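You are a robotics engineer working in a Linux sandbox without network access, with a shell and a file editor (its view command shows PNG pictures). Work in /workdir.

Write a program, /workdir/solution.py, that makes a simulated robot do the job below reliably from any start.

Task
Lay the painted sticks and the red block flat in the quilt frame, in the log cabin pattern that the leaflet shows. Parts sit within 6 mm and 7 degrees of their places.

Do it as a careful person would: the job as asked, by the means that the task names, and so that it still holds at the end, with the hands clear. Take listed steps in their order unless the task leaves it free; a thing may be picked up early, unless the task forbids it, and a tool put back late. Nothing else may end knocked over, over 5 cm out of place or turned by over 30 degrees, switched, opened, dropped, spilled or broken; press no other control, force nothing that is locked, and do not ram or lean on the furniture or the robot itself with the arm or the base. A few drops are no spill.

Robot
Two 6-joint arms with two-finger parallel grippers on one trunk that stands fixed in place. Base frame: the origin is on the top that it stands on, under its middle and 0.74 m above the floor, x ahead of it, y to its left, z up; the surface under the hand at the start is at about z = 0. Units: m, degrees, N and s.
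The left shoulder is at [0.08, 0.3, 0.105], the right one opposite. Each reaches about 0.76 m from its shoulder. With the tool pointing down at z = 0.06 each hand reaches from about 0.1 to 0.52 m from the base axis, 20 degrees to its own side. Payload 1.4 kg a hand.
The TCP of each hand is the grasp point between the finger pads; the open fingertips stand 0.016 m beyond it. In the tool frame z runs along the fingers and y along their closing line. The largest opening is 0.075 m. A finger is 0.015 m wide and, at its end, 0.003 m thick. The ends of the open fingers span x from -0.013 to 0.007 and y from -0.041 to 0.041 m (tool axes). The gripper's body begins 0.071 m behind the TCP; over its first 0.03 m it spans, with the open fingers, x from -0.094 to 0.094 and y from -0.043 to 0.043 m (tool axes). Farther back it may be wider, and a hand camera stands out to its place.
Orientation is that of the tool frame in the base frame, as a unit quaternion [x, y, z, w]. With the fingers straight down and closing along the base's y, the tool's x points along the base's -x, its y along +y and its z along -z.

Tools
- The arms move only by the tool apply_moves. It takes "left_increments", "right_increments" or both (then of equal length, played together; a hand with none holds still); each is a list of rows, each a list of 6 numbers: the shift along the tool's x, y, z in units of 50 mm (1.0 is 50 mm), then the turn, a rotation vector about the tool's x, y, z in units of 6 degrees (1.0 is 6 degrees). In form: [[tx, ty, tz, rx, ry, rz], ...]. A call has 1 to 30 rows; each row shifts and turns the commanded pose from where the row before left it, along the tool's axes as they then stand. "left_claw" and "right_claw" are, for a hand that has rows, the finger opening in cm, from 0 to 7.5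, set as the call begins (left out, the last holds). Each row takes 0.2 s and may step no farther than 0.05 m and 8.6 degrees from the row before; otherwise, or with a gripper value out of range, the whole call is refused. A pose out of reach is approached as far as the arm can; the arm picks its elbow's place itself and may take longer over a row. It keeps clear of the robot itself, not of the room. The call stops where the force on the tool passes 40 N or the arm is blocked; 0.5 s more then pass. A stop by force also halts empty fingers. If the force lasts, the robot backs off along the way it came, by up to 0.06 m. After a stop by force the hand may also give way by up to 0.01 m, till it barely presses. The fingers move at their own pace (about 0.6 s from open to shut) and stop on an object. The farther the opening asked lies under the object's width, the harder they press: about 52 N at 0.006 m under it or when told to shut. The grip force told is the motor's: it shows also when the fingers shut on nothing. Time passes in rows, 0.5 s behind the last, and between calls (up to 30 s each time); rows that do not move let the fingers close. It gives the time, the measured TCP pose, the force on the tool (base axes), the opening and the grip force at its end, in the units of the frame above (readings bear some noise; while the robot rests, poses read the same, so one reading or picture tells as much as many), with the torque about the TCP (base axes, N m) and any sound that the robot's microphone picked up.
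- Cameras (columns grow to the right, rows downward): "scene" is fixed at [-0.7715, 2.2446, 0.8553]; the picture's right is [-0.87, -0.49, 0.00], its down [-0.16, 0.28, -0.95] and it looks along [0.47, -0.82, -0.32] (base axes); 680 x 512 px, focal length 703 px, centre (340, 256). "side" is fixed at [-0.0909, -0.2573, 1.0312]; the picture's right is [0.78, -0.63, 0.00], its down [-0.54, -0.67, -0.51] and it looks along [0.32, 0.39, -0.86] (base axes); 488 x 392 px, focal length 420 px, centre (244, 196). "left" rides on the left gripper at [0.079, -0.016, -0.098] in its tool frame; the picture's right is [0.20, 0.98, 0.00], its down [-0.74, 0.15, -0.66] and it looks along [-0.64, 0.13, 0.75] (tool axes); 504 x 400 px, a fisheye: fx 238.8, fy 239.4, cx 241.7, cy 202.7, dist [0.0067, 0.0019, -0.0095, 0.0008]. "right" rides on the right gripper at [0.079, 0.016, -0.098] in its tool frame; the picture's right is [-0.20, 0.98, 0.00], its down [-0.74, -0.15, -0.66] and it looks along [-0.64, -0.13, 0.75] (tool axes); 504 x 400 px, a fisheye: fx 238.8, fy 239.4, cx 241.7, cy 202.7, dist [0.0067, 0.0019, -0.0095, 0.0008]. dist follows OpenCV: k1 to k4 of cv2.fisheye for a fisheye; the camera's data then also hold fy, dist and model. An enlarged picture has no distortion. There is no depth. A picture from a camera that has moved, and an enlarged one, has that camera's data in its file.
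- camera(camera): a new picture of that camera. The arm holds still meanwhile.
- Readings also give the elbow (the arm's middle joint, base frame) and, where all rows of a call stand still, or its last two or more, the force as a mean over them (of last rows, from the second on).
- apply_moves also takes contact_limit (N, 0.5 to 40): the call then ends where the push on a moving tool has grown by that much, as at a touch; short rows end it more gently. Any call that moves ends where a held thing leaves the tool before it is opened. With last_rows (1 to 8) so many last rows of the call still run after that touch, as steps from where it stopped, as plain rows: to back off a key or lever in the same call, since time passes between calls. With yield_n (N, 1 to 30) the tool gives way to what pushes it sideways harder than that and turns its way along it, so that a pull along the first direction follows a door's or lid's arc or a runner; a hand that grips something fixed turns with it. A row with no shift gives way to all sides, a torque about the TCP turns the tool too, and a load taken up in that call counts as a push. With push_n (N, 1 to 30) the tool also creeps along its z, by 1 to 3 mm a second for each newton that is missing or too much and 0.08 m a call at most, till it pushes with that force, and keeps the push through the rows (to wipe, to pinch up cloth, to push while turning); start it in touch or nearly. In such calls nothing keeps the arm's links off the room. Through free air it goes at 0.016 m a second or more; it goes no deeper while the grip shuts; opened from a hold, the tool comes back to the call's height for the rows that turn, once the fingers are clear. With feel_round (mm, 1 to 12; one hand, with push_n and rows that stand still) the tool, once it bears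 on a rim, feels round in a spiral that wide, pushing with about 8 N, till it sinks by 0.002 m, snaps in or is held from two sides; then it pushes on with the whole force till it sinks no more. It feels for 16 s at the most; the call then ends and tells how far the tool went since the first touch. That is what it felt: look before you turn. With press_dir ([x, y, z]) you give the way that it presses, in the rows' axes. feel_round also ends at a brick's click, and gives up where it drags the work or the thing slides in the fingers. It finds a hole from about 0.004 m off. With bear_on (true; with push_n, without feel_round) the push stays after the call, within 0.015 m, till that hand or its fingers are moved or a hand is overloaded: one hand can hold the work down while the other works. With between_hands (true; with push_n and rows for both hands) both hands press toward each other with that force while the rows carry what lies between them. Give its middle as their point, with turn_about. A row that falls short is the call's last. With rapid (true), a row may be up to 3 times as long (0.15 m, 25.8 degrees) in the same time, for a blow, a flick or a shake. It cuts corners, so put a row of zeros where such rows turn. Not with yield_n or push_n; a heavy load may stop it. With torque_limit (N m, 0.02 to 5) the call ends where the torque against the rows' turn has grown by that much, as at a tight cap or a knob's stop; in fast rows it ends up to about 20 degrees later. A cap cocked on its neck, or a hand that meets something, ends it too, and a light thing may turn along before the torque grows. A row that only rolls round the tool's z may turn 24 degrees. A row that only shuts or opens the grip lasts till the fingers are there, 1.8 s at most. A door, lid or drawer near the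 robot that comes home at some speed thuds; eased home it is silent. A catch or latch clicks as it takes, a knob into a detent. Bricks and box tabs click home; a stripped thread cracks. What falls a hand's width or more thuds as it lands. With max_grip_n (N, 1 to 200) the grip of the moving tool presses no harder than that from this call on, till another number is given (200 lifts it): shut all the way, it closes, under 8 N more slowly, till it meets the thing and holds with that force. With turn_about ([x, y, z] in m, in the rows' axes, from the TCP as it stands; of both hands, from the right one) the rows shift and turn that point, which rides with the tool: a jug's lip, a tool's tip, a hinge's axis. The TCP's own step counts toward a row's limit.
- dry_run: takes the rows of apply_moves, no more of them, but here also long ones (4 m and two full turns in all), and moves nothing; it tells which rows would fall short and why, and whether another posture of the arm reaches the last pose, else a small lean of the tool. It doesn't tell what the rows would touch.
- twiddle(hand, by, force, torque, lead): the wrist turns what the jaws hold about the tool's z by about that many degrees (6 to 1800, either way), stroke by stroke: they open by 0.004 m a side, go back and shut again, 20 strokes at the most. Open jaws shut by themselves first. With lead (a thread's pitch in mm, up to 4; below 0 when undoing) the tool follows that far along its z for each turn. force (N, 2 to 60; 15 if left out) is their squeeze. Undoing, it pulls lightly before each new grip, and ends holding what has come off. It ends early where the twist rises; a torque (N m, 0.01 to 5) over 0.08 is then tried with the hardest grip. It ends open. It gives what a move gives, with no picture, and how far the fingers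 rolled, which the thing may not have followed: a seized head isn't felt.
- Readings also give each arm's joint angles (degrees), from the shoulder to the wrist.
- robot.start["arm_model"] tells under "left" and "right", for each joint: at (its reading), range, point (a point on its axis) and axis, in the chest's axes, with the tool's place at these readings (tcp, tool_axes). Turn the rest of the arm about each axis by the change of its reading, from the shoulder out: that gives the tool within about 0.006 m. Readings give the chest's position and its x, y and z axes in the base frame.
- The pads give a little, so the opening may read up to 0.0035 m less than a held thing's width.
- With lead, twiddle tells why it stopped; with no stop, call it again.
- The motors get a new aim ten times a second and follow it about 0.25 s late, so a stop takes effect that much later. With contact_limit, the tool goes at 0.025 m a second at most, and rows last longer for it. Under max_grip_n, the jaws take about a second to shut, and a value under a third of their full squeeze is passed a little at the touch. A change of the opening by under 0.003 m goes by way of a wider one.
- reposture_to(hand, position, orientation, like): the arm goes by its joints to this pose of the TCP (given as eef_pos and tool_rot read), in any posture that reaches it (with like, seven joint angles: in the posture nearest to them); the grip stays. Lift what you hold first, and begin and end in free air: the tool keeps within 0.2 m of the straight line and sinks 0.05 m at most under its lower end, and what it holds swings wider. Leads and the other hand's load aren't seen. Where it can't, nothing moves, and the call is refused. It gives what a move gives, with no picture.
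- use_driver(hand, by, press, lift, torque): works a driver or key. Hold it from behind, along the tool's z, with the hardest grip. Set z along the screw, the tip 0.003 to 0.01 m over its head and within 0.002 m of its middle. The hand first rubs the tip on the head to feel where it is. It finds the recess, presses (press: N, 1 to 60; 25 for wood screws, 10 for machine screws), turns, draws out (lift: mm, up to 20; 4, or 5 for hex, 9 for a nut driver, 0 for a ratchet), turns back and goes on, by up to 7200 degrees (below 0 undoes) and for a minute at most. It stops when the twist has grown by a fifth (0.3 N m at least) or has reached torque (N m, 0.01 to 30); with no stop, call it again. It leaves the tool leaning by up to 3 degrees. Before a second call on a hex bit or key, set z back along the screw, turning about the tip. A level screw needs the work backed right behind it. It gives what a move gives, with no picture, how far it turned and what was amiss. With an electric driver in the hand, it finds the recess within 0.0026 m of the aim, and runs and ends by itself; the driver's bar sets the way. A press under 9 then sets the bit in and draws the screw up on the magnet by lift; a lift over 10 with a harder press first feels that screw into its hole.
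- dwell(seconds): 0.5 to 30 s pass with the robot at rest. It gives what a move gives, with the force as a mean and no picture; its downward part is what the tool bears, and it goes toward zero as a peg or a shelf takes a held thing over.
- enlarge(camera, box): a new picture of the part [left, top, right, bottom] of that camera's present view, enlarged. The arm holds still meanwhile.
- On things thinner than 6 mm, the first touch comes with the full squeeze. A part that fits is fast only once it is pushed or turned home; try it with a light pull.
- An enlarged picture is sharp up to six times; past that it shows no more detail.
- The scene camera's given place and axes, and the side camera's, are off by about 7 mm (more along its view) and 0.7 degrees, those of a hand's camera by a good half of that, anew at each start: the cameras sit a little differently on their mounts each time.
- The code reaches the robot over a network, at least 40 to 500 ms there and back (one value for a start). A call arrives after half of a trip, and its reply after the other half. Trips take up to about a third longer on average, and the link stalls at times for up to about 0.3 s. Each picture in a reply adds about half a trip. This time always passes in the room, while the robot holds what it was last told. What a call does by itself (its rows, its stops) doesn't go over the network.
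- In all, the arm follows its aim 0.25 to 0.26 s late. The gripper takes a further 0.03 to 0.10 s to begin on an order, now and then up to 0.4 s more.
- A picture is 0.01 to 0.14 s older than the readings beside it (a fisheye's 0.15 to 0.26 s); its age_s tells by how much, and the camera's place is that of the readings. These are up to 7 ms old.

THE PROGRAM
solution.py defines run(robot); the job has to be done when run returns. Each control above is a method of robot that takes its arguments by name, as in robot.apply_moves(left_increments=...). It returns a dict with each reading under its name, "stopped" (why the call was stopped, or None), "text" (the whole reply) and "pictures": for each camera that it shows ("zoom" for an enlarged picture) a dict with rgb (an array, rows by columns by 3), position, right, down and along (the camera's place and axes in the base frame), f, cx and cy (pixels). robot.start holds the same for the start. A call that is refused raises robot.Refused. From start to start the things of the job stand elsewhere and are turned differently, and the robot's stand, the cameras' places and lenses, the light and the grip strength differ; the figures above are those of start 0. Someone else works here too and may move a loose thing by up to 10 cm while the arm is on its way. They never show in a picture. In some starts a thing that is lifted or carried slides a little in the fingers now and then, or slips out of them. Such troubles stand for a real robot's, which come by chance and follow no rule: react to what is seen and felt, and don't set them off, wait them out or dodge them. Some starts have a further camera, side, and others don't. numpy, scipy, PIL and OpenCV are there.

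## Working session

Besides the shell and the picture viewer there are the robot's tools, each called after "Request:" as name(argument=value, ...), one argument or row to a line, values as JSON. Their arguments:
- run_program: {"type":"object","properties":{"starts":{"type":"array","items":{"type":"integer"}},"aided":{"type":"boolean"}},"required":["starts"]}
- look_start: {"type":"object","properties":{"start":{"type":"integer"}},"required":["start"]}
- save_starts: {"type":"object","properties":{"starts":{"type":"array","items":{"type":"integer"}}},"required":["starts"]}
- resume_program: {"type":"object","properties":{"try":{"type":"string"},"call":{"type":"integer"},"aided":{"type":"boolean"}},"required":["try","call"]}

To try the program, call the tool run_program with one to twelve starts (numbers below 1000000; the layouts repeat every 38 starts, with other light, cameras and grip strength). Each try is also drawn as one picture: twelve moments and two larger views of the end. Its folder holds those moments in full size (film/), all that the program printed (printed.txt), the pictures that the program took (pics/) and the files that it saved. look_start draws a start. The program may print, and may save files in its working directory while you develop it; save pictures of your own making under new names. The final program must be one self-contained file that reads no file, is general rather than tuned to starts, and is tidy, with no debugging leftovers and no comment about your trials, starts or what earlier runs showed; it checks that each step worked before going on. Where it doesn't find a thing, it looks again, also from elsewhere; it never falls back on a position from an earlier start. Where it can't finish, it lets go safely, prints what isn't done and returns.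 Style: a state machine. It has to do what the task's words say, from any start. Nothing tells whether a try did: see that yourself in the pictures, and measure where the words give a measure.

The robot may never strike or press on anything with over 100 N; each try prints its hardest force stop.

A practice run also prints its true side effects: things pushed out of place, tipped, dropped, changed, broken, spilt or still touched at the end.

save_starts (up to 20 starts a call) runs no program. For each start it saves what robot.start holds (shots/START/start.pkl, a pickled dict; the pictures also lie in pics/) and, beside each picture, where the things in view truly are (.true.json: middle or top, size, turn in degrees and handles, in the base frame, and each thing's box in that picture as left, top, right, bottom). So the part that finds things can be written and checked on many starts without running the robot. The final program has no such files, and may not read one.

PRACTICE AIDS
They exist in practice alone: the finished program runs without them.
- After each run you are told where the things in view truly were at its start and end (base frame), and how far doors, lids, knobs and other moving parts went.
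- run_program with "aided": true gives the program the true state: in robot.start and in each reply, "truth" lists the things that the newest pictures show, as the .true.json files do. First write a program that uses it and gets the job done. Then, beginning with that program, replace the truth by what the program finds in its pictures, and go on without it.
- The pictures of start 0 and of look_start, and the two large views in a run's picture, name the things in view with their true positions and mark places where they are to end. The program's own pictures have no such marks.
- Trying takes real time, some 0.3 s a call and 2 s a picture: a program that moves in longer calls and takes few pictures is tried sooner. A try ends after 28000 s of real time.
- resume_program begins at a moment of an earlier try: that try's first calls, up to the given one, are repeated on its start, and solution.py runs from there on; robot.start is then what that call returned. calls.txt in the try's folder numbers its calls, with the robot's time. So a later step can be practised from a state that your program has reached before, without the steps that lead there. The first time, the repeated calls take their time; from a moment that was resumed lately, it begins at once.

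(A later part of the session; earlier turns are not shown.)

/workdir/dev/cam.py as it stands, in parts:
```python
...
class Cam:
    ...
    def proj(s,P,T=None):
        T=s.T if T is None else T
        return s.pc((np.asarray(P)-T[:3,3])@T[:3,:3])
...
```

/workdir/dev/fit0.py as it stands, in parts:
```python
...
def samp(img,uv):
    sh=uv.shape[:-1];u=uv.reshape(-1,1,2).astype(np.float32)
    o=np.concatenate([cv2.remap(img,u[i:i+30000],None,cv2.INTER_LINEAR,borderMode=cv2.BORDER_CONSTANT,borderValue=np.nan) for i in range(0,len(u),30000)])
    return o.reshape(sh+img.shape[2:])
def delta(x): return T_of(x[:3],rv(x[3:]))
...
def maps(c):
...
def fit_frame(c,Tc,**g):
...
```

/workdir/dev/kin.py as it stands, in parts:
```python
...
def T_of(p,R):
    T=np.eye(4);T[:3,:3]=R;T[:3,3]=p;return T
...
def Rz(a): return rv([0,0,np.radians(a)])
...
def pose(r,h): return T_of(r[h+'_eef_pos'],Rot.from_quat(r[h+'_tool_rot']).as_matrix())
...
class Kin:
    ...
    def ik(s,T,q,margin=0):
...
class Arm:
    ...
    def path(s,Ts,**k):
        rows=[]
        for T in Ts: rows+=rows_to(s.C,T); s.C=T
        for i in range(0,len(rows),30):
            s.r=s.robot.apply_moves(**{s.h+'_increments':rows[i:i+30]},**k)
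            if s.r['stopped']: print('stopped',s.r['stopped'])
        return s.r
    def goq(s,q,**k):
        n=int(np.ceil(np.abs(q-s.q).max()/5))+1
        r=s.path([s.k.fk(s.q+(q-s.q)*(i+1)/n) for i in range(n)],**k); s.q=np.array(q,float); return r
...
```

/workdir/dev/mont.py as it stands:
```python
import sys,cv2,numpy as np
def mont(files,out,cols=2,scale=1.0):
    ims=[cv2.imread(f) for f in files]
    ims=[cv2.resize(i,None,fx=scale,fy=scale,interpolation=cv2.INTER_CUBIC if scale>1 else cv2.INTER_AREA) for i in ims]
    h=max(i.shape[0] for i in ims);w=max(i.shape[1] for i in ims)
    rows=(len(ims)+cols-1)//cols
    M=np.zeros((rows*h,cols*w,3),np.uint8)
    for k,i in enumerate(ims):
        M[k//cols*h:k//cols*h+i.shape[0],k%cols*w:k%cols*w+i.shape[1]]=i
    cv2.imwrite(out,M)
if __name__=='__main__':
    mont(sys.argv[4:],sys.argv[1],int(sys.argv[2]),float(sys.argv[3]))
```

View /workdir/v/a.png

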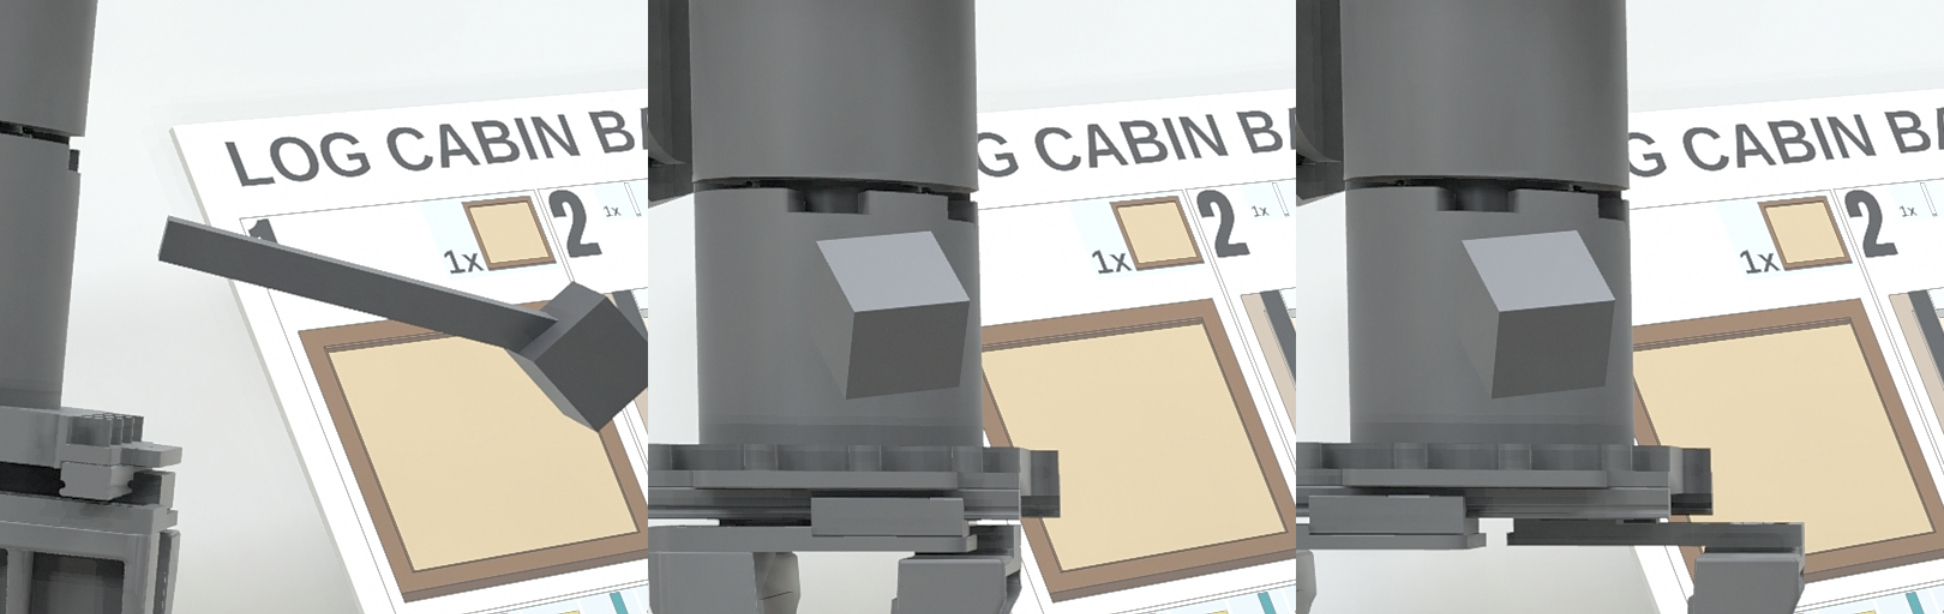

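View /workdir/v/b.png

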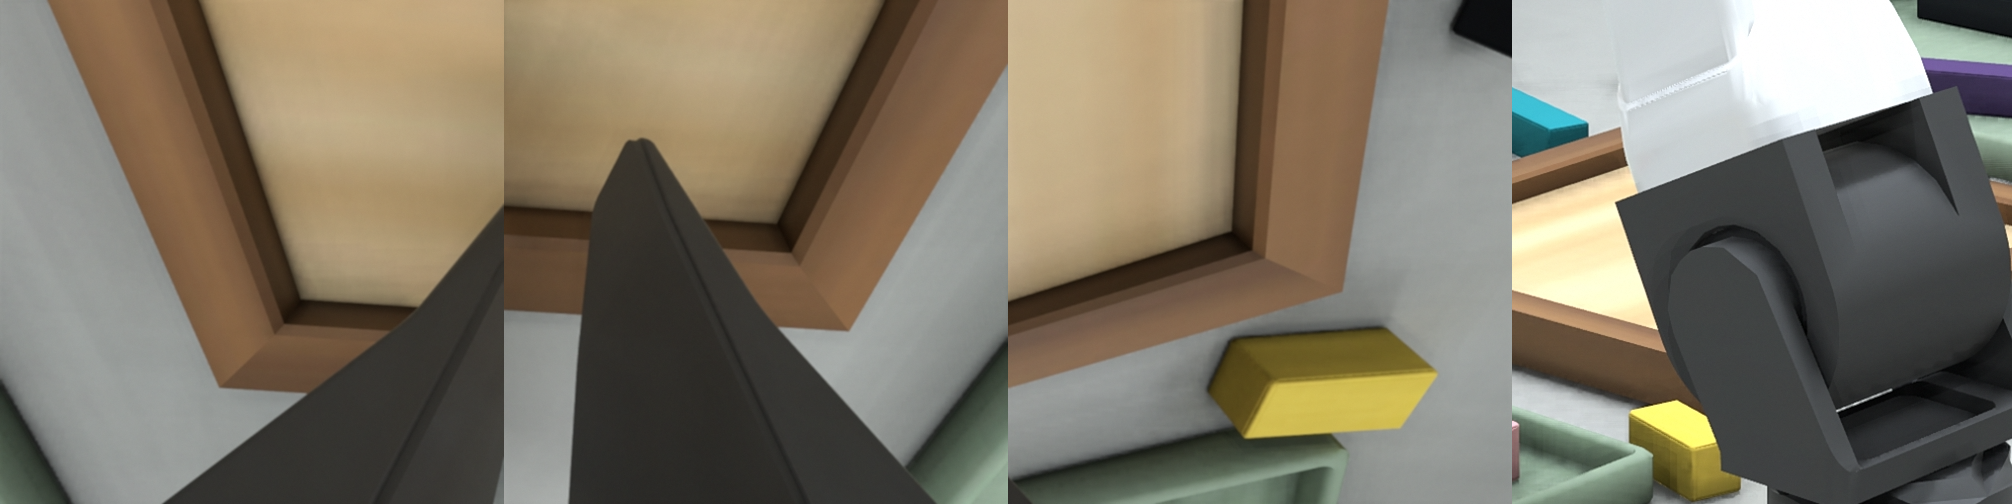

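```bash
cd /workdir/dev; cat > t5.py <<'E'
import pickle
from fit0 import *
from scipy.optimize import least_squares
np.set_printoptions(precision=2,suppress=True,linewidth=170)
D=pickle.load(open('../runs/006_start9/log.pkl','rb'))['log'][3:-1]
F=T_of([0.313,0.086,0],Rz(-88));G=[]
for L in D:
    c=Cam(L['pic'])
    if c.k is not None: G.append([fit_frame(c,np.linalg.inv(F)@c.T)[0],[c]])
    else: G[-1][1].append(c)
g=np.array([90.5,11,90.5,17,93.5,20,106.5,20])/1e3
for R in (2.5,1.5,1,.7):
    obs=[]
    for gi,(Tc,cs) in enumerate(G):
        for c in cs:
            im=maps(c)[2]
            for k in range(4):
                Rk=Rz(90*k)
                if (Rk.T@Tc[:3,3])[0]>.07: continue
                for e in range(4):
                    if c.k is not None and e in(1,2): continue
                    t=np.linspace(-.97,.97,200 if c.k is None else 60);P=np.c_[t*0+g[2*e],t*g[2*e],t*0+g[2*e+1]]@Rk.T
                    u=c.proj(P,Tc);tg=c.proj(P+1e-3*Rk[:,1],Tc)-u;n=np.c_[tg[:,1],-tg[:,0]];n/=np.linalg.norm(n,axis=1)[:,None];n*=np.sign(((c.proj(P+1e-3*Rk[:,0],Tc)-u)*n).sum(1))[:,None]
                    RR=R*(3 if c.k is None else 1)+1;s=np.arange(-RR,RR,.25);U=u[:,None]+s[None,:,None]*n[:,None]
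                    d=samp(im,U+n[:,None]*.8)-samp(im,U-n[:,None]*.8);d=[-d.sum(2),d.sum(2),d.sum(2),d[...,2]*3][e]
                    ok=np.isfinite(d).all(1)&(u>3).all(1)&(u<c.rgb.shape[1::-1]).all(1);d=np.nan_to_num(d);j=d.argmax(1);ok&=(d.max(1)>[30,12,5,30][e])&(j>0)&(j<len(s)-1)
                    if ok.sum()>5: obs.append((gi,c,Rk,e,t[ok],(u+s[j][:,None]*n)[ok],n[ok]))
    def res(x):
        gg=g+np.r_[x[:6],0,0];o=[]
        for gi,c,Rk,e,t,q,n in obs: o.append(((c.proj(np.c_[t*0+gg[2*e],t*g[2*e],t*0+gg[2*e+1]]@Rk.T,G[gi][0]@delta(x[6+6*gi:12+6*gi]))-q)*n).sum(1))
        return np.concatenate(o)
    r=least_squares(res,np.zeros(6+6*len(G)),loss='cauchy',f_scale=.4,x_scale=1e-3)
    g[:6]+=r.x[:6]
    for gi in range(len(G)): G[gi][0]=G[gi][0]@delta(r.x[6+6*gi:12+6*gi])
    print(g*1e3,np.median(np.abs(r.fun)),len(r.fun))
E
python3 t5.py; cd ..; cat > solution.py <<'E'
import sys,os,time,pickle
sys.path.insert(0,'/workdir/dev')
import numpy as np
from cam import *
def run(robot):
    log=[]
    a=Arm(robot,'left',log); sc=Cam(robot.start['pictures']['scene'])
    p=np.array([0.25,0.55,0.09]); d=p-sc.T[:3,3]; d/=np.linalg.norm(d)
    z=np.array([0,0,-1.]);z-=d*(z@d);z/=np.linalg.norm(z)
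    def zoom(pt,w):
        u=sc.proj(pt); r=robot.enlarge(camera='scene',box=[int(u[0]-w),int(u[1]-w*.75),int(u[0]+w),int(u[1]+w*.75)])
        log.append(dict(pic=r['pictures']['zoom'],r={k:v for k,v in a.r.items() if k!='pictures'}))
    for R in (np.c_[np.cross(-d,z),-d,z],np.c_[-d,np.cross(z,-d),z]):
        q,e=a.k.ik(T_of(p,R),a.q,1); a.goq(q,left_claw=1.8); zoom(pose(a.r,'left')[:3,3]-0.06*z,56)
    a.goq(a.q,left_claw=7.5); zoom(pose(a.r,'left')[:3,3]-0.06*z,56)
    pickle.dump(dict(start=robot.start,log=log),open('log.pkl','wb'))
E
```

```text
[ 90.45  11.12  90.44  18.58  91.89  20.17 106.5   20.  ] 0.13596482543140187 3069
[ 90.46  11.09  90.44  18.58  91.89  20.16 106.5   20.  ] 0.07340906475915986 3316
[ 90.46  11.1   90.44  18.59  91.89  20.18 106.5   20.  ] 0.02467158630143516 3331
[ 90.45  11.12  90.42  18.6   91.86  20.21 106.5   20.  ] 0.143200655167037 3361
```

Request:
run_program(
  starts=[0],
)

```text
start 0: the program ran to its end; ended at 10 s after 6 calls; force stops 0; side effects: none; picture: runs/007_start0/film.png
truly, at the start (base frame, m): quilt frame middle [0.278, 0.299, 0.01], turned 15.0 degrees; red block middle [0.662, 0.561, 0.009], turned -133.0 degrees; short yellow stick middle [0.645, 0.752, 0.009], turned 139.0 degrees; long yellow stick middle [0.462, 0.353, 0.009], turned 122.0 degrees; short teal stick middle [0.152, -0.077, 0.009], turned 176.0 degrees; long teal stick middle [0.494, 0.282, 0.009], turned 160.0 degrees; short pink stick middle [0.281, 0.514, 0.014], turned 106.0 degrees; long pink stick middle [0.114, 0.531, 0.009], turned 40.0 degrees; short purple stick middle [0.239, -0.082, 0.014], turned 33.0 degrees; long purple stick middle [0.367, -0.149, 0.009], turned -176.0 degrees; short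 beige stick middle [0.507, 0.845, 0.009], turned -14.0 degrees; long beige stick middle [0.441, 0.529, 0.014], turned -33.0 degrees; short blue stick middle [0.122, 0.043, 0.009], turned -106.0 degrees; long blue stick middle [0.41, -0.07, 0.014], turned 0.0 degrees; short white stick middle [0.29, 0.685, 0.014], turned 0.0 degrees; long white stick middle [0.277, 0.619, 0.014], turned 175.0 degrees
truly, at the end (base frame, m): quilt frame middle [0.278, 0.299, 0.01], turned 15.0 degrees; red block middle [0.662, 0.561, 0.009], turned -133.0 degrees; short yellow stick middle [0.645, 0.752, 0.009], turned 139.0 degrees; long yellow stick middle [0.462, 0.353, 0.009], turned 122.0 degrees; short teal stick middle [0.152, -0.077, 0.009], turned 176.0 degrees; long teal stick middle [0.494, 0.282, 0.009], turned 160.0 degrees; short pink stick middle [0.281, 0.514, 0.014], turned 106.0 degrees; long pink stick middle [0.114, 0.531, 0.009], turned 40.0 degrees; short purple stick middle [0.239, -0.082, 0.014], turned 33.0 degrees; long purple stick middle [0.367, -0.149, 0.009], turned -176.0 degrees; short beige stick middle [0.507, 0.845, 0.009], turned -14.0 degrees; long beige stick middle [0.441, 0.529, 0.014], turned -33.0 degrees; short blue stick middle [0.122, 0.043, 0.009], turned -106.0 degrees; long blue stick middle [0.41, -0.07, 0.014], turned 0.0 degrees; short white stick middle [0.29, 0.685, 0.014], turned 0.0 degrees; long white stick middle [0.277, 0.619, 0.014], turned 175.0 degrees
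```

```bash
cd /workdir/dev; cat > t4.py <<'E'
import pickle
from cam import *
D=pickle.load(open('../runs/007_start0/log.pkl','rb'))['log']
ims=[]
for L in D[:3]:
    c=Cam(L['pic']);T=pose(L['r'],'left');im=c.rgb[...,::-1].copy();im=(255*(im/255)**.5).astype(np.uint8)
    v=T[:3,:3].T@(T[:3,3]-c.T[:3,3]);print(v,c.f/np.linalg.norm(v)/1000*2,'px/mm',c.proj(T[:3,3]))
    ims.append(im[110:460,190:500])
cv2.imwrite('../v/a.png',cv2.resize(np.hstack(ims),None,fx=2,fy=2,interpolation=cv2.INTER_CUBIC))
E
python3 t4.py
```

```text
[-0.0065011  -2.12581552  0.01712687] [4.01750896 4.01750896] px/mm [348.41492389 382.01231701]
[-2.12105559 -0.01099091  0.00561904] [4.0266061 4.0266061] px/mm [344.70579459 380.55261834]
[-2.12091107e+00 -1.66516305e-03  5.83362163e-03] [4.02693219 4.02693219] px/mm [344.67349461 380.90355559]
```

View /workdir/v/a.png

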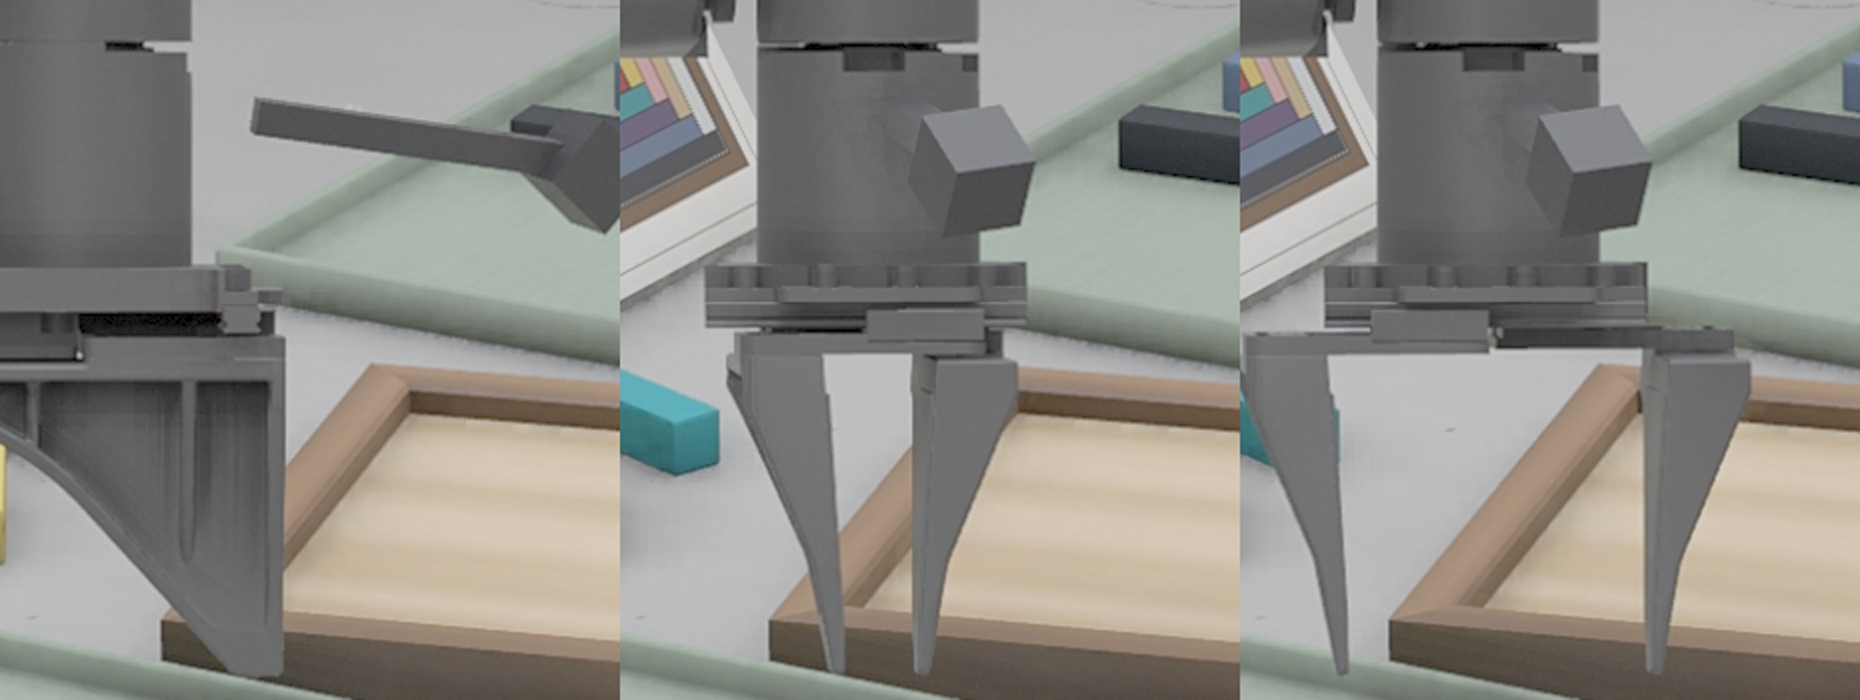

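```bash
cd /workdir
python3 dev/mont.py v/a.png 7 0.57 $(for i in $(seq 0 34); do echo shots/$i/pics/000_side.png; done)
```

```text
(no output)
```

View /workdir/v/a.png

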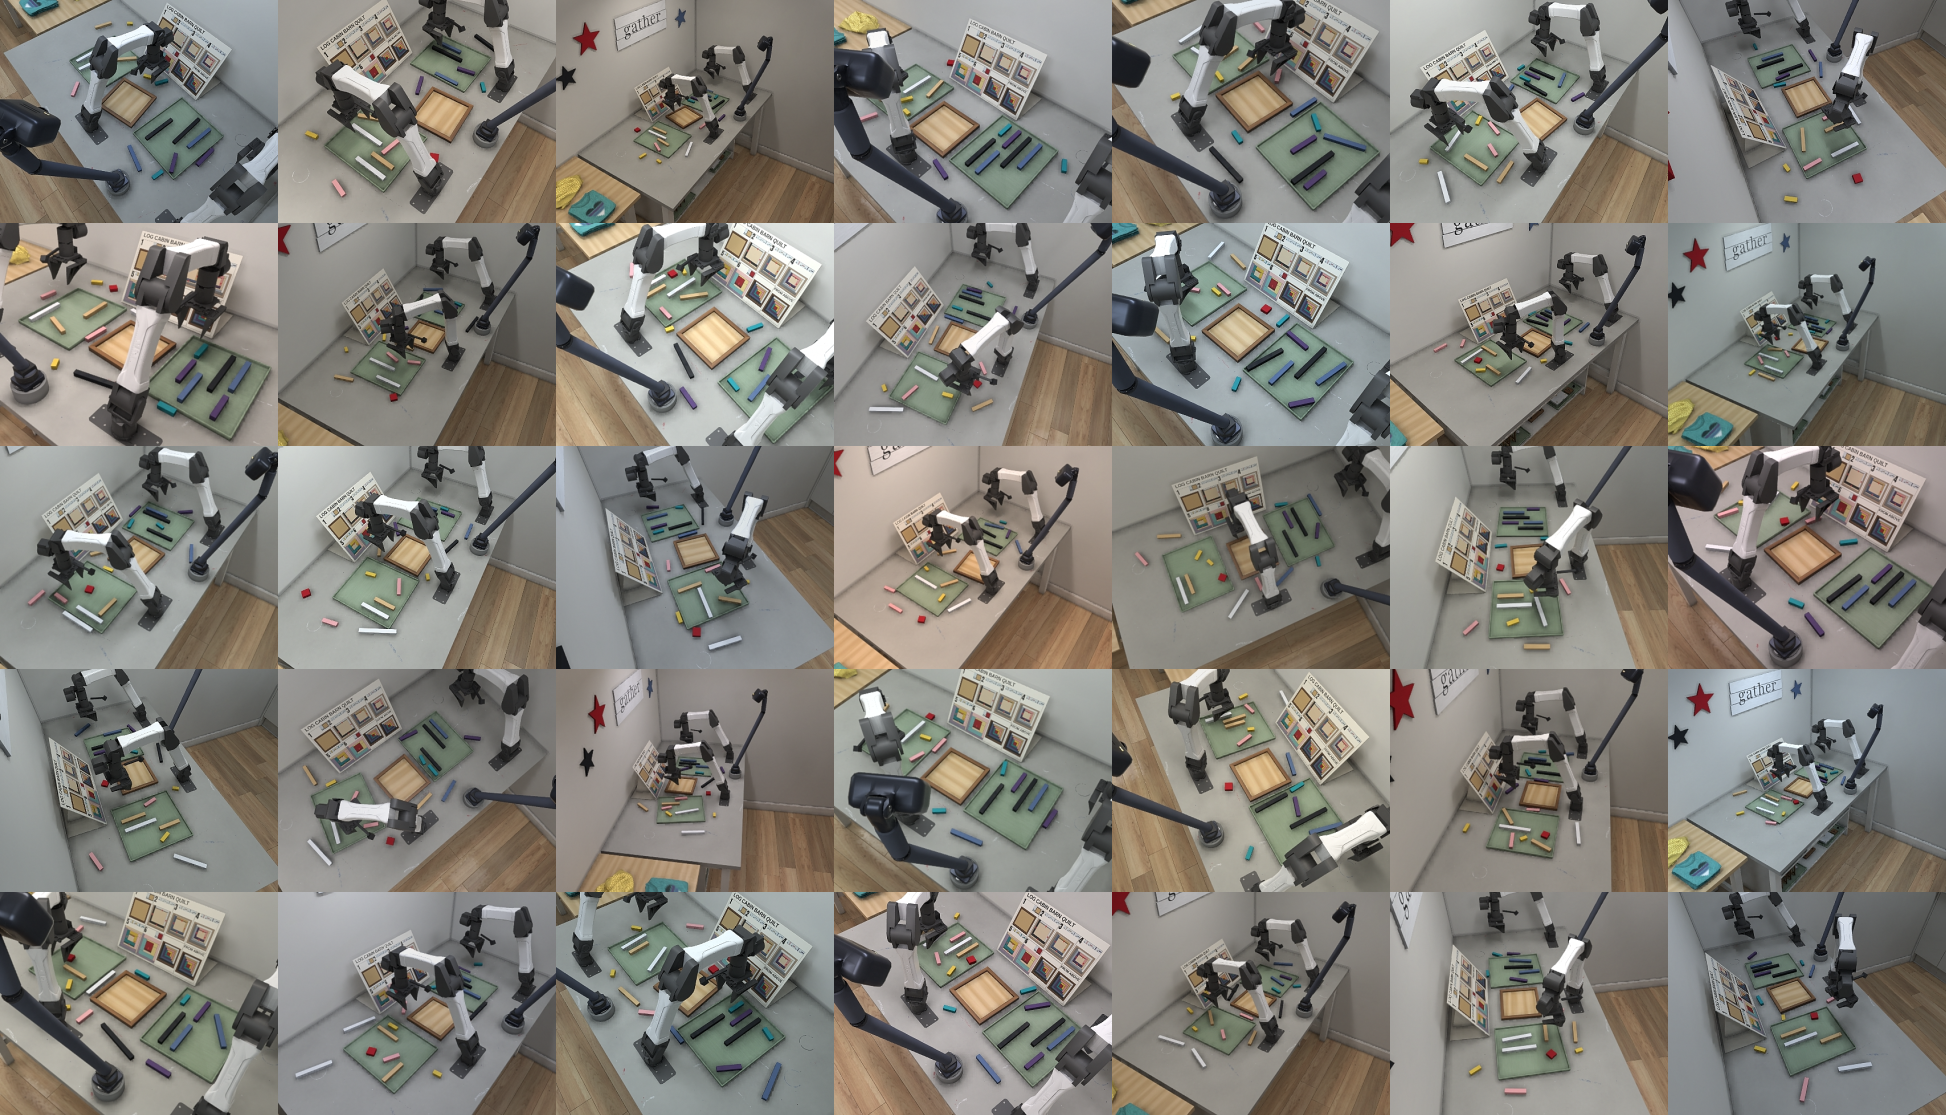

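```bash
mkdir -p /workdir/src; cd /workdir/src; cat > p10_geometry.py <<'E'
# --------------------------------------------------------------------------- geometry

MM = 1e-3
DEG = np.pi / 180


def turn(axis, angle):
    """Rotation(s) about a coordinate axis as 4 x 4 poses."""
    angle = np.asarray(angle, float)
    out = np.tile(np.eye(4), angle.shape + (1, 1))
    i, j = (axis + 1) % 3, (axis + 2) % 3
    out[..., i, i] = out[..., j, j] = np.cos(angle)
    out[..., j, i] = np.sin(angle)
    out[..., i, j] = -np.sin(angle)
    return out


def shift(x=0.0, y=0.0, z=0.0):
    """Translation(s) as 4 x 4 poses."""
    offset = np.stack(np.broadcast_arrays(x, y, z), -1)
    out = np.tile(np.eye(4), offset.shape[:-1] + (1, 1))
    out[..., :3, 3] = offset
    return out


def make_pose(position, rotation):
    u, _, vt = np.linalg.svd(rotation)
    out = shift(*position)
    out[:3, :3] = u @ vt
    return out


def flat_pose(x, y, yaw, z=0.0):
    return shift(x, y, z) @ turn(2, yaw)


def yaw_of(pose):
    return np.arctan2(pose[..., 1, 0], pose[..., 0, 0])


def wrap(angle, period=2 * np.pi):
    return (angle + period / 2) % period - period / 2


def inv(pose):
    out = np.zeros_like(pose)
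    out[..., :3, :3] = np.swapaxes(pose[..., :3, :3], -1, -2)
    out[..., :3, 3:] = -out[..., :3, :3] @ pose[..., :3, 3:]
    out[..., 3, 3] = 1.0
    return out


def from_vector(vector):
    """Pose of a shift and a rotation vector."""
    out = shift(*vector[:3])
    out[:3, :3] = cv2.Rodrigues(np.array(vector[3:], float))[0]
    return out


def to_vector(pose):
    """Shift and rotation vector of a pose or of a stack of poses."""
    rotation = Rotation.from_matrix(pose[..., :3, :3]).as_rotvec()
    return np.concatenate([pose[..., :3, 3], rotation], -1)


def carry(pose, points):
    """Points (n x 3) under a pose or a stack of poses."""
    return np.asarray(points) @ np.swapaxes(pose[..., :3, :3], -1, -2) + pose[..., None, :3, 3]


def between(start, end, share):
    """The pose that lies a share of the straight way from start to end."""
    return start @ from_vector(share * to_vector(inv(start) @ end))


def box_corners(half):
    return np.array(list(itertools.product((-1, 1), repeat=3))) * half


DOWN = turn(1, np.pi)


E
cat > p20_kinematics.py <<'E'
# --------------------------------------------------------------------------- arm model

class Kinematics:
    """Closed-form model of one arm: azimuth, three pitch joints, sideways tilt and roll."""

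    JOINTS = [0, 1, 3, 4, 5, 6]

    def __init__(self, start, hand):
        model = start["arm_model"][hand]
        chest = np.array(start["chest position"])
        points = np.array(model["point"])[self.JOINTS] + chest
        axes = np.array(model["axis"])[self.JOINTS]
        tool = make_pose(model["tcp"] + chest, np.array(model["tool_axes"]).T)
        wrist = points[4] + axes[4] * (axes[4] @ (points[5] - points[4]))
        self.base = points[0, :2]
        self.shoulder = np.linalg.norm(points[1, :2] - self.base), points[1, 2]
        self.links = np.linalg.norm(np.diff([*points[1:4], wrist], axis=0), axis=1)
        self.tcp = tool[:3, :3].T @ (tool[:3, 3] - wrist)
        q = self.inverse(tool)
        self.sign = np.sign((self.axes(q) * axes).sum(1))
        self.zero = q - self.sign * np.array(model["at"])[self.JOINTS] * DEG
        ranges = np.array(model["range"])[self.JOINTS] * DEG
        self.low, self.high = np.sort(self.zero[:, None] + self.sign[:, None] * ranges).T

    def frames(self, q):
        """Poses at the shoulder, the elbow, the forearm's end, the wrist and the TCP."""
        q = np.moveaxis(q, -1, 0)
        shoulder = (shift(*self.base) @ turn(2, q[0])
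                    @ shift(self.shoulder[0], 0, self.shoulder[1]) @ turn(1, q[1]))
        elbow = shoulder @ shift(z=self.links[0]) @ turn(1, q[2])
        forearm = elbow @ shift(z=self.links[1]) @ turn(1, q[3])
        wrist = forearm @ shift(z=self.links[2]) @ turn(0, q[4])
        return shoulder, elbow, forearm, wrist, wrist @ turn(2, q[5]) @ shift(*self.tcp)

    def forward(self, q):
        return self.frames(q)[-1]

    def axes(self, q):
        shoulder, _, _, wrist, _ = self.frames(q)
        return np.array([(0, 0, 1)] + [shoulder[:3, 1]] * 3 + [wrist[:3, 0], wrist[:3, 2]])

    def inverse(self, pose):
        """Joint angles with the elbow up; NaN where the pose is out of reach."""
        wrist = pose[..., :3, 3] - pose[..., :3, :3] @ self.tcp
        x, y = wrist[..., 0] - self.base[0], wrist[..., 1] - self.base[1]
        azimuth = np.arctan2(y, x)
        local = turn(2, -azimuth) @ pose
        pitch = np.arctan2(local[..., 0, 2], local[..., 2, 2]) % (2 * np.pi)
        tilt = np.arcsin(np.clip(-local[..., 1, 2], -1, 1))
        roll = np.arctan2(local[..., 1, 0], local[..., 1, 1])
        upper, lower, last = self.links
        out = np.hypot(x, y) - self.shoulder[0] - last * np.sin(pitch)
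        up = wrist[..., 2] - self.shoulder[1] - last * np.cos(pitch)
        cosine = (out ** 2 + up ** 2 - upper ** 2 - lower ** 2) / (2 * upper * lower)
        elbow = np.arccos(np.where(np.abs(cosine) <= 1, cosine, np.nan))
        lift = np.arctan2(out, up) - np.arctan2(lower * np.sin(elbow), upper + lower * cosine)
        return np.stack([azimuth, lift, elbow, pitch - lift - elbow, tilt, roll], -1)

    def room(self, q):
        """The least angle left before a joint's end; negative where there is no solution."""
        return np.nan_to_num(np.minimum(q - self.low, self.high - q).min(-1), nan=-1.0)

    def load(self, q):
        """Rough torque of the arm's own weight about each joint."""
        shoulder, elbow, forearm, wrist, tool = (f[..., :3, :] for f in self.frames(q))
        hand = tool[..., 3] - 0.11 * tool[..., 2] - 0.04 * tool[..., 0]
        masses = [(1.4, (shoulder[..., 3] + elbow[..., 3]) / 2),
                  (1.2, (elbow[..., 3] + forearm[..., 3]) / 2), (0.45, wrist[..., 3]), (1.0, hand)]
        torques = np.zeros(q.shape)
        for k, (frame, axis) in enumerate([(shoulder, 1), (elbow, 1), (forearm, 1), (wrist, 0)]):
            lever = sum(mass * (centre - frame[..., 3]) for mass, centre in masses[k:])
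            torques[..., k + 1] = 9.81 * (lever[..., 0] * frame[..., 1, axis]
                                          - lever[..., 1] * frame[..., 0, axis])
        return torques

    def read(self, reply, hand):
        """Joint angles of a reply, sharpened with its finer TCP position."""
        q = self.zero + self.sign * np.array(reply[f"{hand}_joint angles"])[self.JOINTS] * DEG
        places = self.forward(q + np.vstack([np.zeros(6), 1e-5 * np.eye(6)]))[:, :3, 3]
        slope = (places[1:] - places[0]).T / 1e-5
        miss = np.array(reply[f"{hand}_eef_pos"]) - places[0]
        return q + slope.T @ np.linalg.solve(slope @ slope.T + 0.02 * np.eye(3), miss)


E
cat > p00_head.py <<'E'
"""Lay the painted sticks and the red block in the quilt frame, in the log cabin pattern."""

import itertools
from dataclasses import dataclass, field

import cv2
import numpy as np
from scipy.spatial.transform import Rotation

E
cat > ../dev/build.sh <<'E'
#!/bin/bash
cat /workdir/src/p*.py > /workdir/dev/quilt.py
E
chmod +x ../dev/build.sh; ../dev/build.sh; cd ../dev; cat > t6.py <<'E'
from quilt import *
import pickle
np.set_printoptions(precision=4,suppress=True,linewidth=170)
for s in (9,13):
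  D=pickle.load(open(f'../runs/005_start{s}/log.pkl','rb'))
  for h in ('left','right'):
    k=Kinematics(D['start'],h);print(k.base,k.shoulder,k.links,k.tcp,k.sign,k.zero/DEG,k.low/DEG,k.high/DEG)
    E=[]
    for L in D['log']:
        if L['h']!=h: continue
        r=L['r'];q0=k.zero+k.sign*np.array(r[h+'_joint angles'])[k.JOINTS]*DEG;q=k.read(r,h)
        E.append(np.r_[(k.forward(q0)[:3,3]-r[h+'_eef_pos'])*1e3,(k.forward(q)[:3,3]-r[h+'_eef_pos'])*1e3,np.abs(k.inverse(k.forward(q))-q).max()])
    print(np.mean(E,0),np.std(E,0))
E
python3 t6.py
```

```text
[0.0599 0.2999] (np.float64(0.020000999975001255), np.float64(0.1049)) [0.264  0.2522 0.074 ] [ 0.0439 -0.0001  0.1663] [-1.  1.  1.  1. -1. -1.] [  0.0041  -0.0067 -13.7515  13.7582  90.0016   0.0035] [-172.9959  -88.0067  -11.7515  -74.2418  -87.9984 -117.9965] [148.0041 117.9933 161.2485 101.7582  88.0016 118.0035]
[-0.1127  0.0609 -0.1174 -0.0133  0.0086 -0.0096  0.    ] [0.1265 0.2549 0.2016 0.0185 0.0318 0.0203 0.    ]
[ 0.0599 -0.3001] (np.float64(0.020000999975001255), np.float64(0.1049)) [0.264  0.2523 0.074 ] [ 0.044  -0.      0.1662] [1. 1. 1. 1. 1. 1.] [  0.0077  -0.0242 -13.715   13.7469 -89.9972   0.01  ] [-147.9923  -88.0242  -11.715   -74.2531  -87.9972 -117.99  ] [173.0077 117.9758 161.285  101.7469  88.0028 118.01  ]
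[-0.1769 -0.0482 -0.0185 -0.0216 -0.0156  0.0044  0.    ] [0.2196 0.1535 0.3168 0.0217 0.0162 0.0237 0.    ]
[0.0599 0.2999] (np.float64(0.020000999975001255), np.float64(0.1051)) [0.2641 0.2522 0.074 ] [0.044  0.0001 0.1663] [-1.  1.  1.  1. -1. -1.] [ -0.0038  -0.0025 -13.7439  13.7437  89.9986  -0.0039] [-173.0038  -88.0025  -11.7439  -74.2563  -88.0014 -118.0039] [147.9962 117.9975 161.2561 101.7437  87.9986 117.9961]
[-0.0348 -0.0626  0.1066 -0.0085 -0.0051  0.0158  0.    ] [0.1177 0.2182 0.1905 0.0217 0.0324 0.028  0.    ]
[ 0.0599 -0.3001] (np.float64(0.020000999975001255), np.float64(0.1051)) [0.264  0.2523 0.0739] [0.044  0.0001 0.1664] [1. 1. 1. 1. 1. 1.] [ -0.0029  -0.0111 -13.7403  13.7583 -90.0029  -0.0037] [-148.0029  -88.0111  -11.7403  -74.2417  -88.0029 -118.0037] [172.9971 117.9889 161.2597 101.7583  87.9971 117.9963]
[-0.1788 -0.2245 -0.1091 -0.0249 -0.0417  0.002   0.    ] [0.2128 0.2636 0.3295 0.0223 0.0379 0.0211 0.    ]
```

```bash
cd /workdir; cat > solution.py <<'E'
import sys,os,time,pickle
sys.path.insert(0,'/workdir/dev')
from quilt import *
np.set_printoptions(precision=2,suppress=True,linewidth=160)
class A:
    def __init__(s,robot,h,log):
        s.robot=robot;s.h=h;s.k=Kinematics(robot.start,h);s.q=s.k.read(robot.start,h);s.C=s.k.forward(s.q);s.log=log;s.r=robot.start;s.qs=[s.q]
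    def rows(s,Ts,C):
        rows=[]
        for T in Ts:
            v=to_vector(inv(C)@T);n=int(np.ceil(max(np.linalg.norm(v[:3])/.048,np.linalg.norm(v[3:])/(8.4*DEG),1e-9)));P=C
            for i in range(n):
                N=between(C,T,(i+1)/n);w=to_vector(inv(P)@N);rows.append([float(x) for x in np.r_[w[:3]/.05,w[3:]/(6*DEG)]]);P=N
            C=T
        return rows
    def goq(s,q,**k):
        Ts=s.k.forward(s.q+(q-s.q)*np.linspace(0,1,50)[:,None]);v=to_vector(inv(Ts[:-1])@Ts[1:])
        n=int(np.ceil(49*max(np.linalg.norm(v[:,:3],axis=1).max()/.047,np.linalg.norm(v[:,3:],axis=1).max()/(8.2*DEG),1e-9)))
        rows=s.rows(s.k.forward(s.q+(q-s.q)*np.linspace(0,1,n+1)[1:,None]),s.C);s.C=s.k.forward(q);s.q=q
        for i in range(0,len(rows),30): s.r=s.robot.apply_moves(**{s.h+'_increments':rows[i:i+30]},**k)
        m=s.k.read(s.r,s.h);s.qs.append(m)
        if s.r['stopped'] or np.abs(m-q).max()>3*DEG: s.log.append(dict(note=(s.h,q/DEG,(m-q)/DEG,s.r['stopped'],s.r['text'][-300:])))
        return m
    def shot(s,**kw):
        p=s.robot.camera(camera=s.h)
        s.log.append(dict(h=s.h,pic=list(p['pictures'].values())[0],r={k:v for k,v in s.r.items() if k not in('pictures','truth')},q=s.q.copy(),qs=list(s.qs),truth=p.get('truth'),**kw))
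def run(robot):
    log=[];t0=time.time();num=int(os.getcwd().split('start')[-1])
    c=np.array([t for t in robot.start['truth'] if t['name']=='quilt frame'][0]['centre']); rng=np.random.default_rng(num)
    arms={h:A(robot,h,log) for h in ('left','right')}
    def polar(a,az,r,z,tilt,roll,lean=0):
        sg=1 if a.h=='left' else -1
        return shift(*a.k.base)@turn(2,sg*az*DEG)@shift(r,0,z)@turn(1,-tilt*DEG)@turn(0,lean*DEG)@DOWN@turn(2,sg*roll*DEG)
    for h,a in arms.items():
        t=a.r['clock'];p=a.C;r=robot.reposture_to(hand=h,position=[float(x) for x in p[:3,3]],orientation=[float(x) for x in Rotation.from_matrix(p[:3,:3]).as_quat()])
        log.append(dict(note=('reposture',r['clock']-t,(a.k.read(r,h)-a.q)/DEG)))
    a=arms['right'];a.goq(a.k.inverse(polar(a,60,.25,.12,0,0)))
    for h,a in arms.items():
        for v in [(az,.27,.13,0,90) for az in (90,50,15,-20,-55)]+[(az,.42,.24,25,0) for az in (-40,0,35,70)]:
            q=a.k.inverse(polar(a,*v));assert a.k.room(q)>0,v
            a.goq(q,**{h+'_claw':0.2});a.shot(kind='survey')
        d=c[:2]-a.k.base;az=np.degrees(np.arctan2(d[1],d[0]))*(1 if h=='left' else -1);rr=np.linalg.norm(d)
        for roll in (0,45,95,-10,-50,-95,0):
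            for tr in range(300):
                T=polar(a,az+rng.uniform(-15,15),min(rr+rng.uniform(-.05,.1),rng.uniform(.3,.45)),rng.uniform(.07,.2),rng.uniform(-10,25),roll+rng.uniform(-10,10),rng.uniform(-12,12))
                q=a.k.inverse(T);u=(inv(T)@np.r_[c,1])[:3]-[.079,0,-.098]
                if a.k.room(q)>4*DEG and T[0,3]<.44 and np.linalg.norm(T[:2,3]-a.k.base)>.2 and np.linalg.norm(T[:2,3])>.22 and (abs(u[1])<1.1*u[2] and -.8*u[2]<u[0]<-.1*u[2] or tr>200): break
            else: continue
            a.goq(q,**{h+'_claw':7.5});a.shot(kind='cal')
        if h=='left':
            a.goq(a.k.inverse(polar(a,30,.33,.08,0,60)));q0=a.q.copy();S=[]
            if num%2:
              for st in [.3]*8+[-.3]*12+[.3]*8:
                m=a.goq(a.q+st*DEG*np.array([1,1,-1,1,1,1]));S.append((a.q-q0,m-q0))
              log.append(dict(stairs=np.array(S)/DEG))
            if num==0:
                for r_ in (.08,.1,.12,.14,.17):
                  for tilt in (0,-20,-35):
                    for roll in (0,50,80,100):
                        T=polar(a,0,r_,.03,tilt,roll);q=a.k.inverse(T)
                        Ts=a.k.forward(a.q+(q-a.q)*np.linspace(0,1,7)[:,None]);v=to_vector(inv(Ts[:-1])@Ts[1:])
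                        x=robot.dry_run(left_increments=(v/([.05]*3+[6*DEG]*3)).tolist())
                        log.append(dict(note=('dry',r_,tilt,roll,round(a.k.room(q)/DEG),x['text'][-170:])))
        a.goq(a.k.inverse(polar(a,60,.25,.12,0,0)))
    pickle.dump(dict(start=robot.start,log=log),open('log.pkl','wb'))
    print(round(time.time()-t0),time.strftime('%X'))
E
```

```text
(no output)
```

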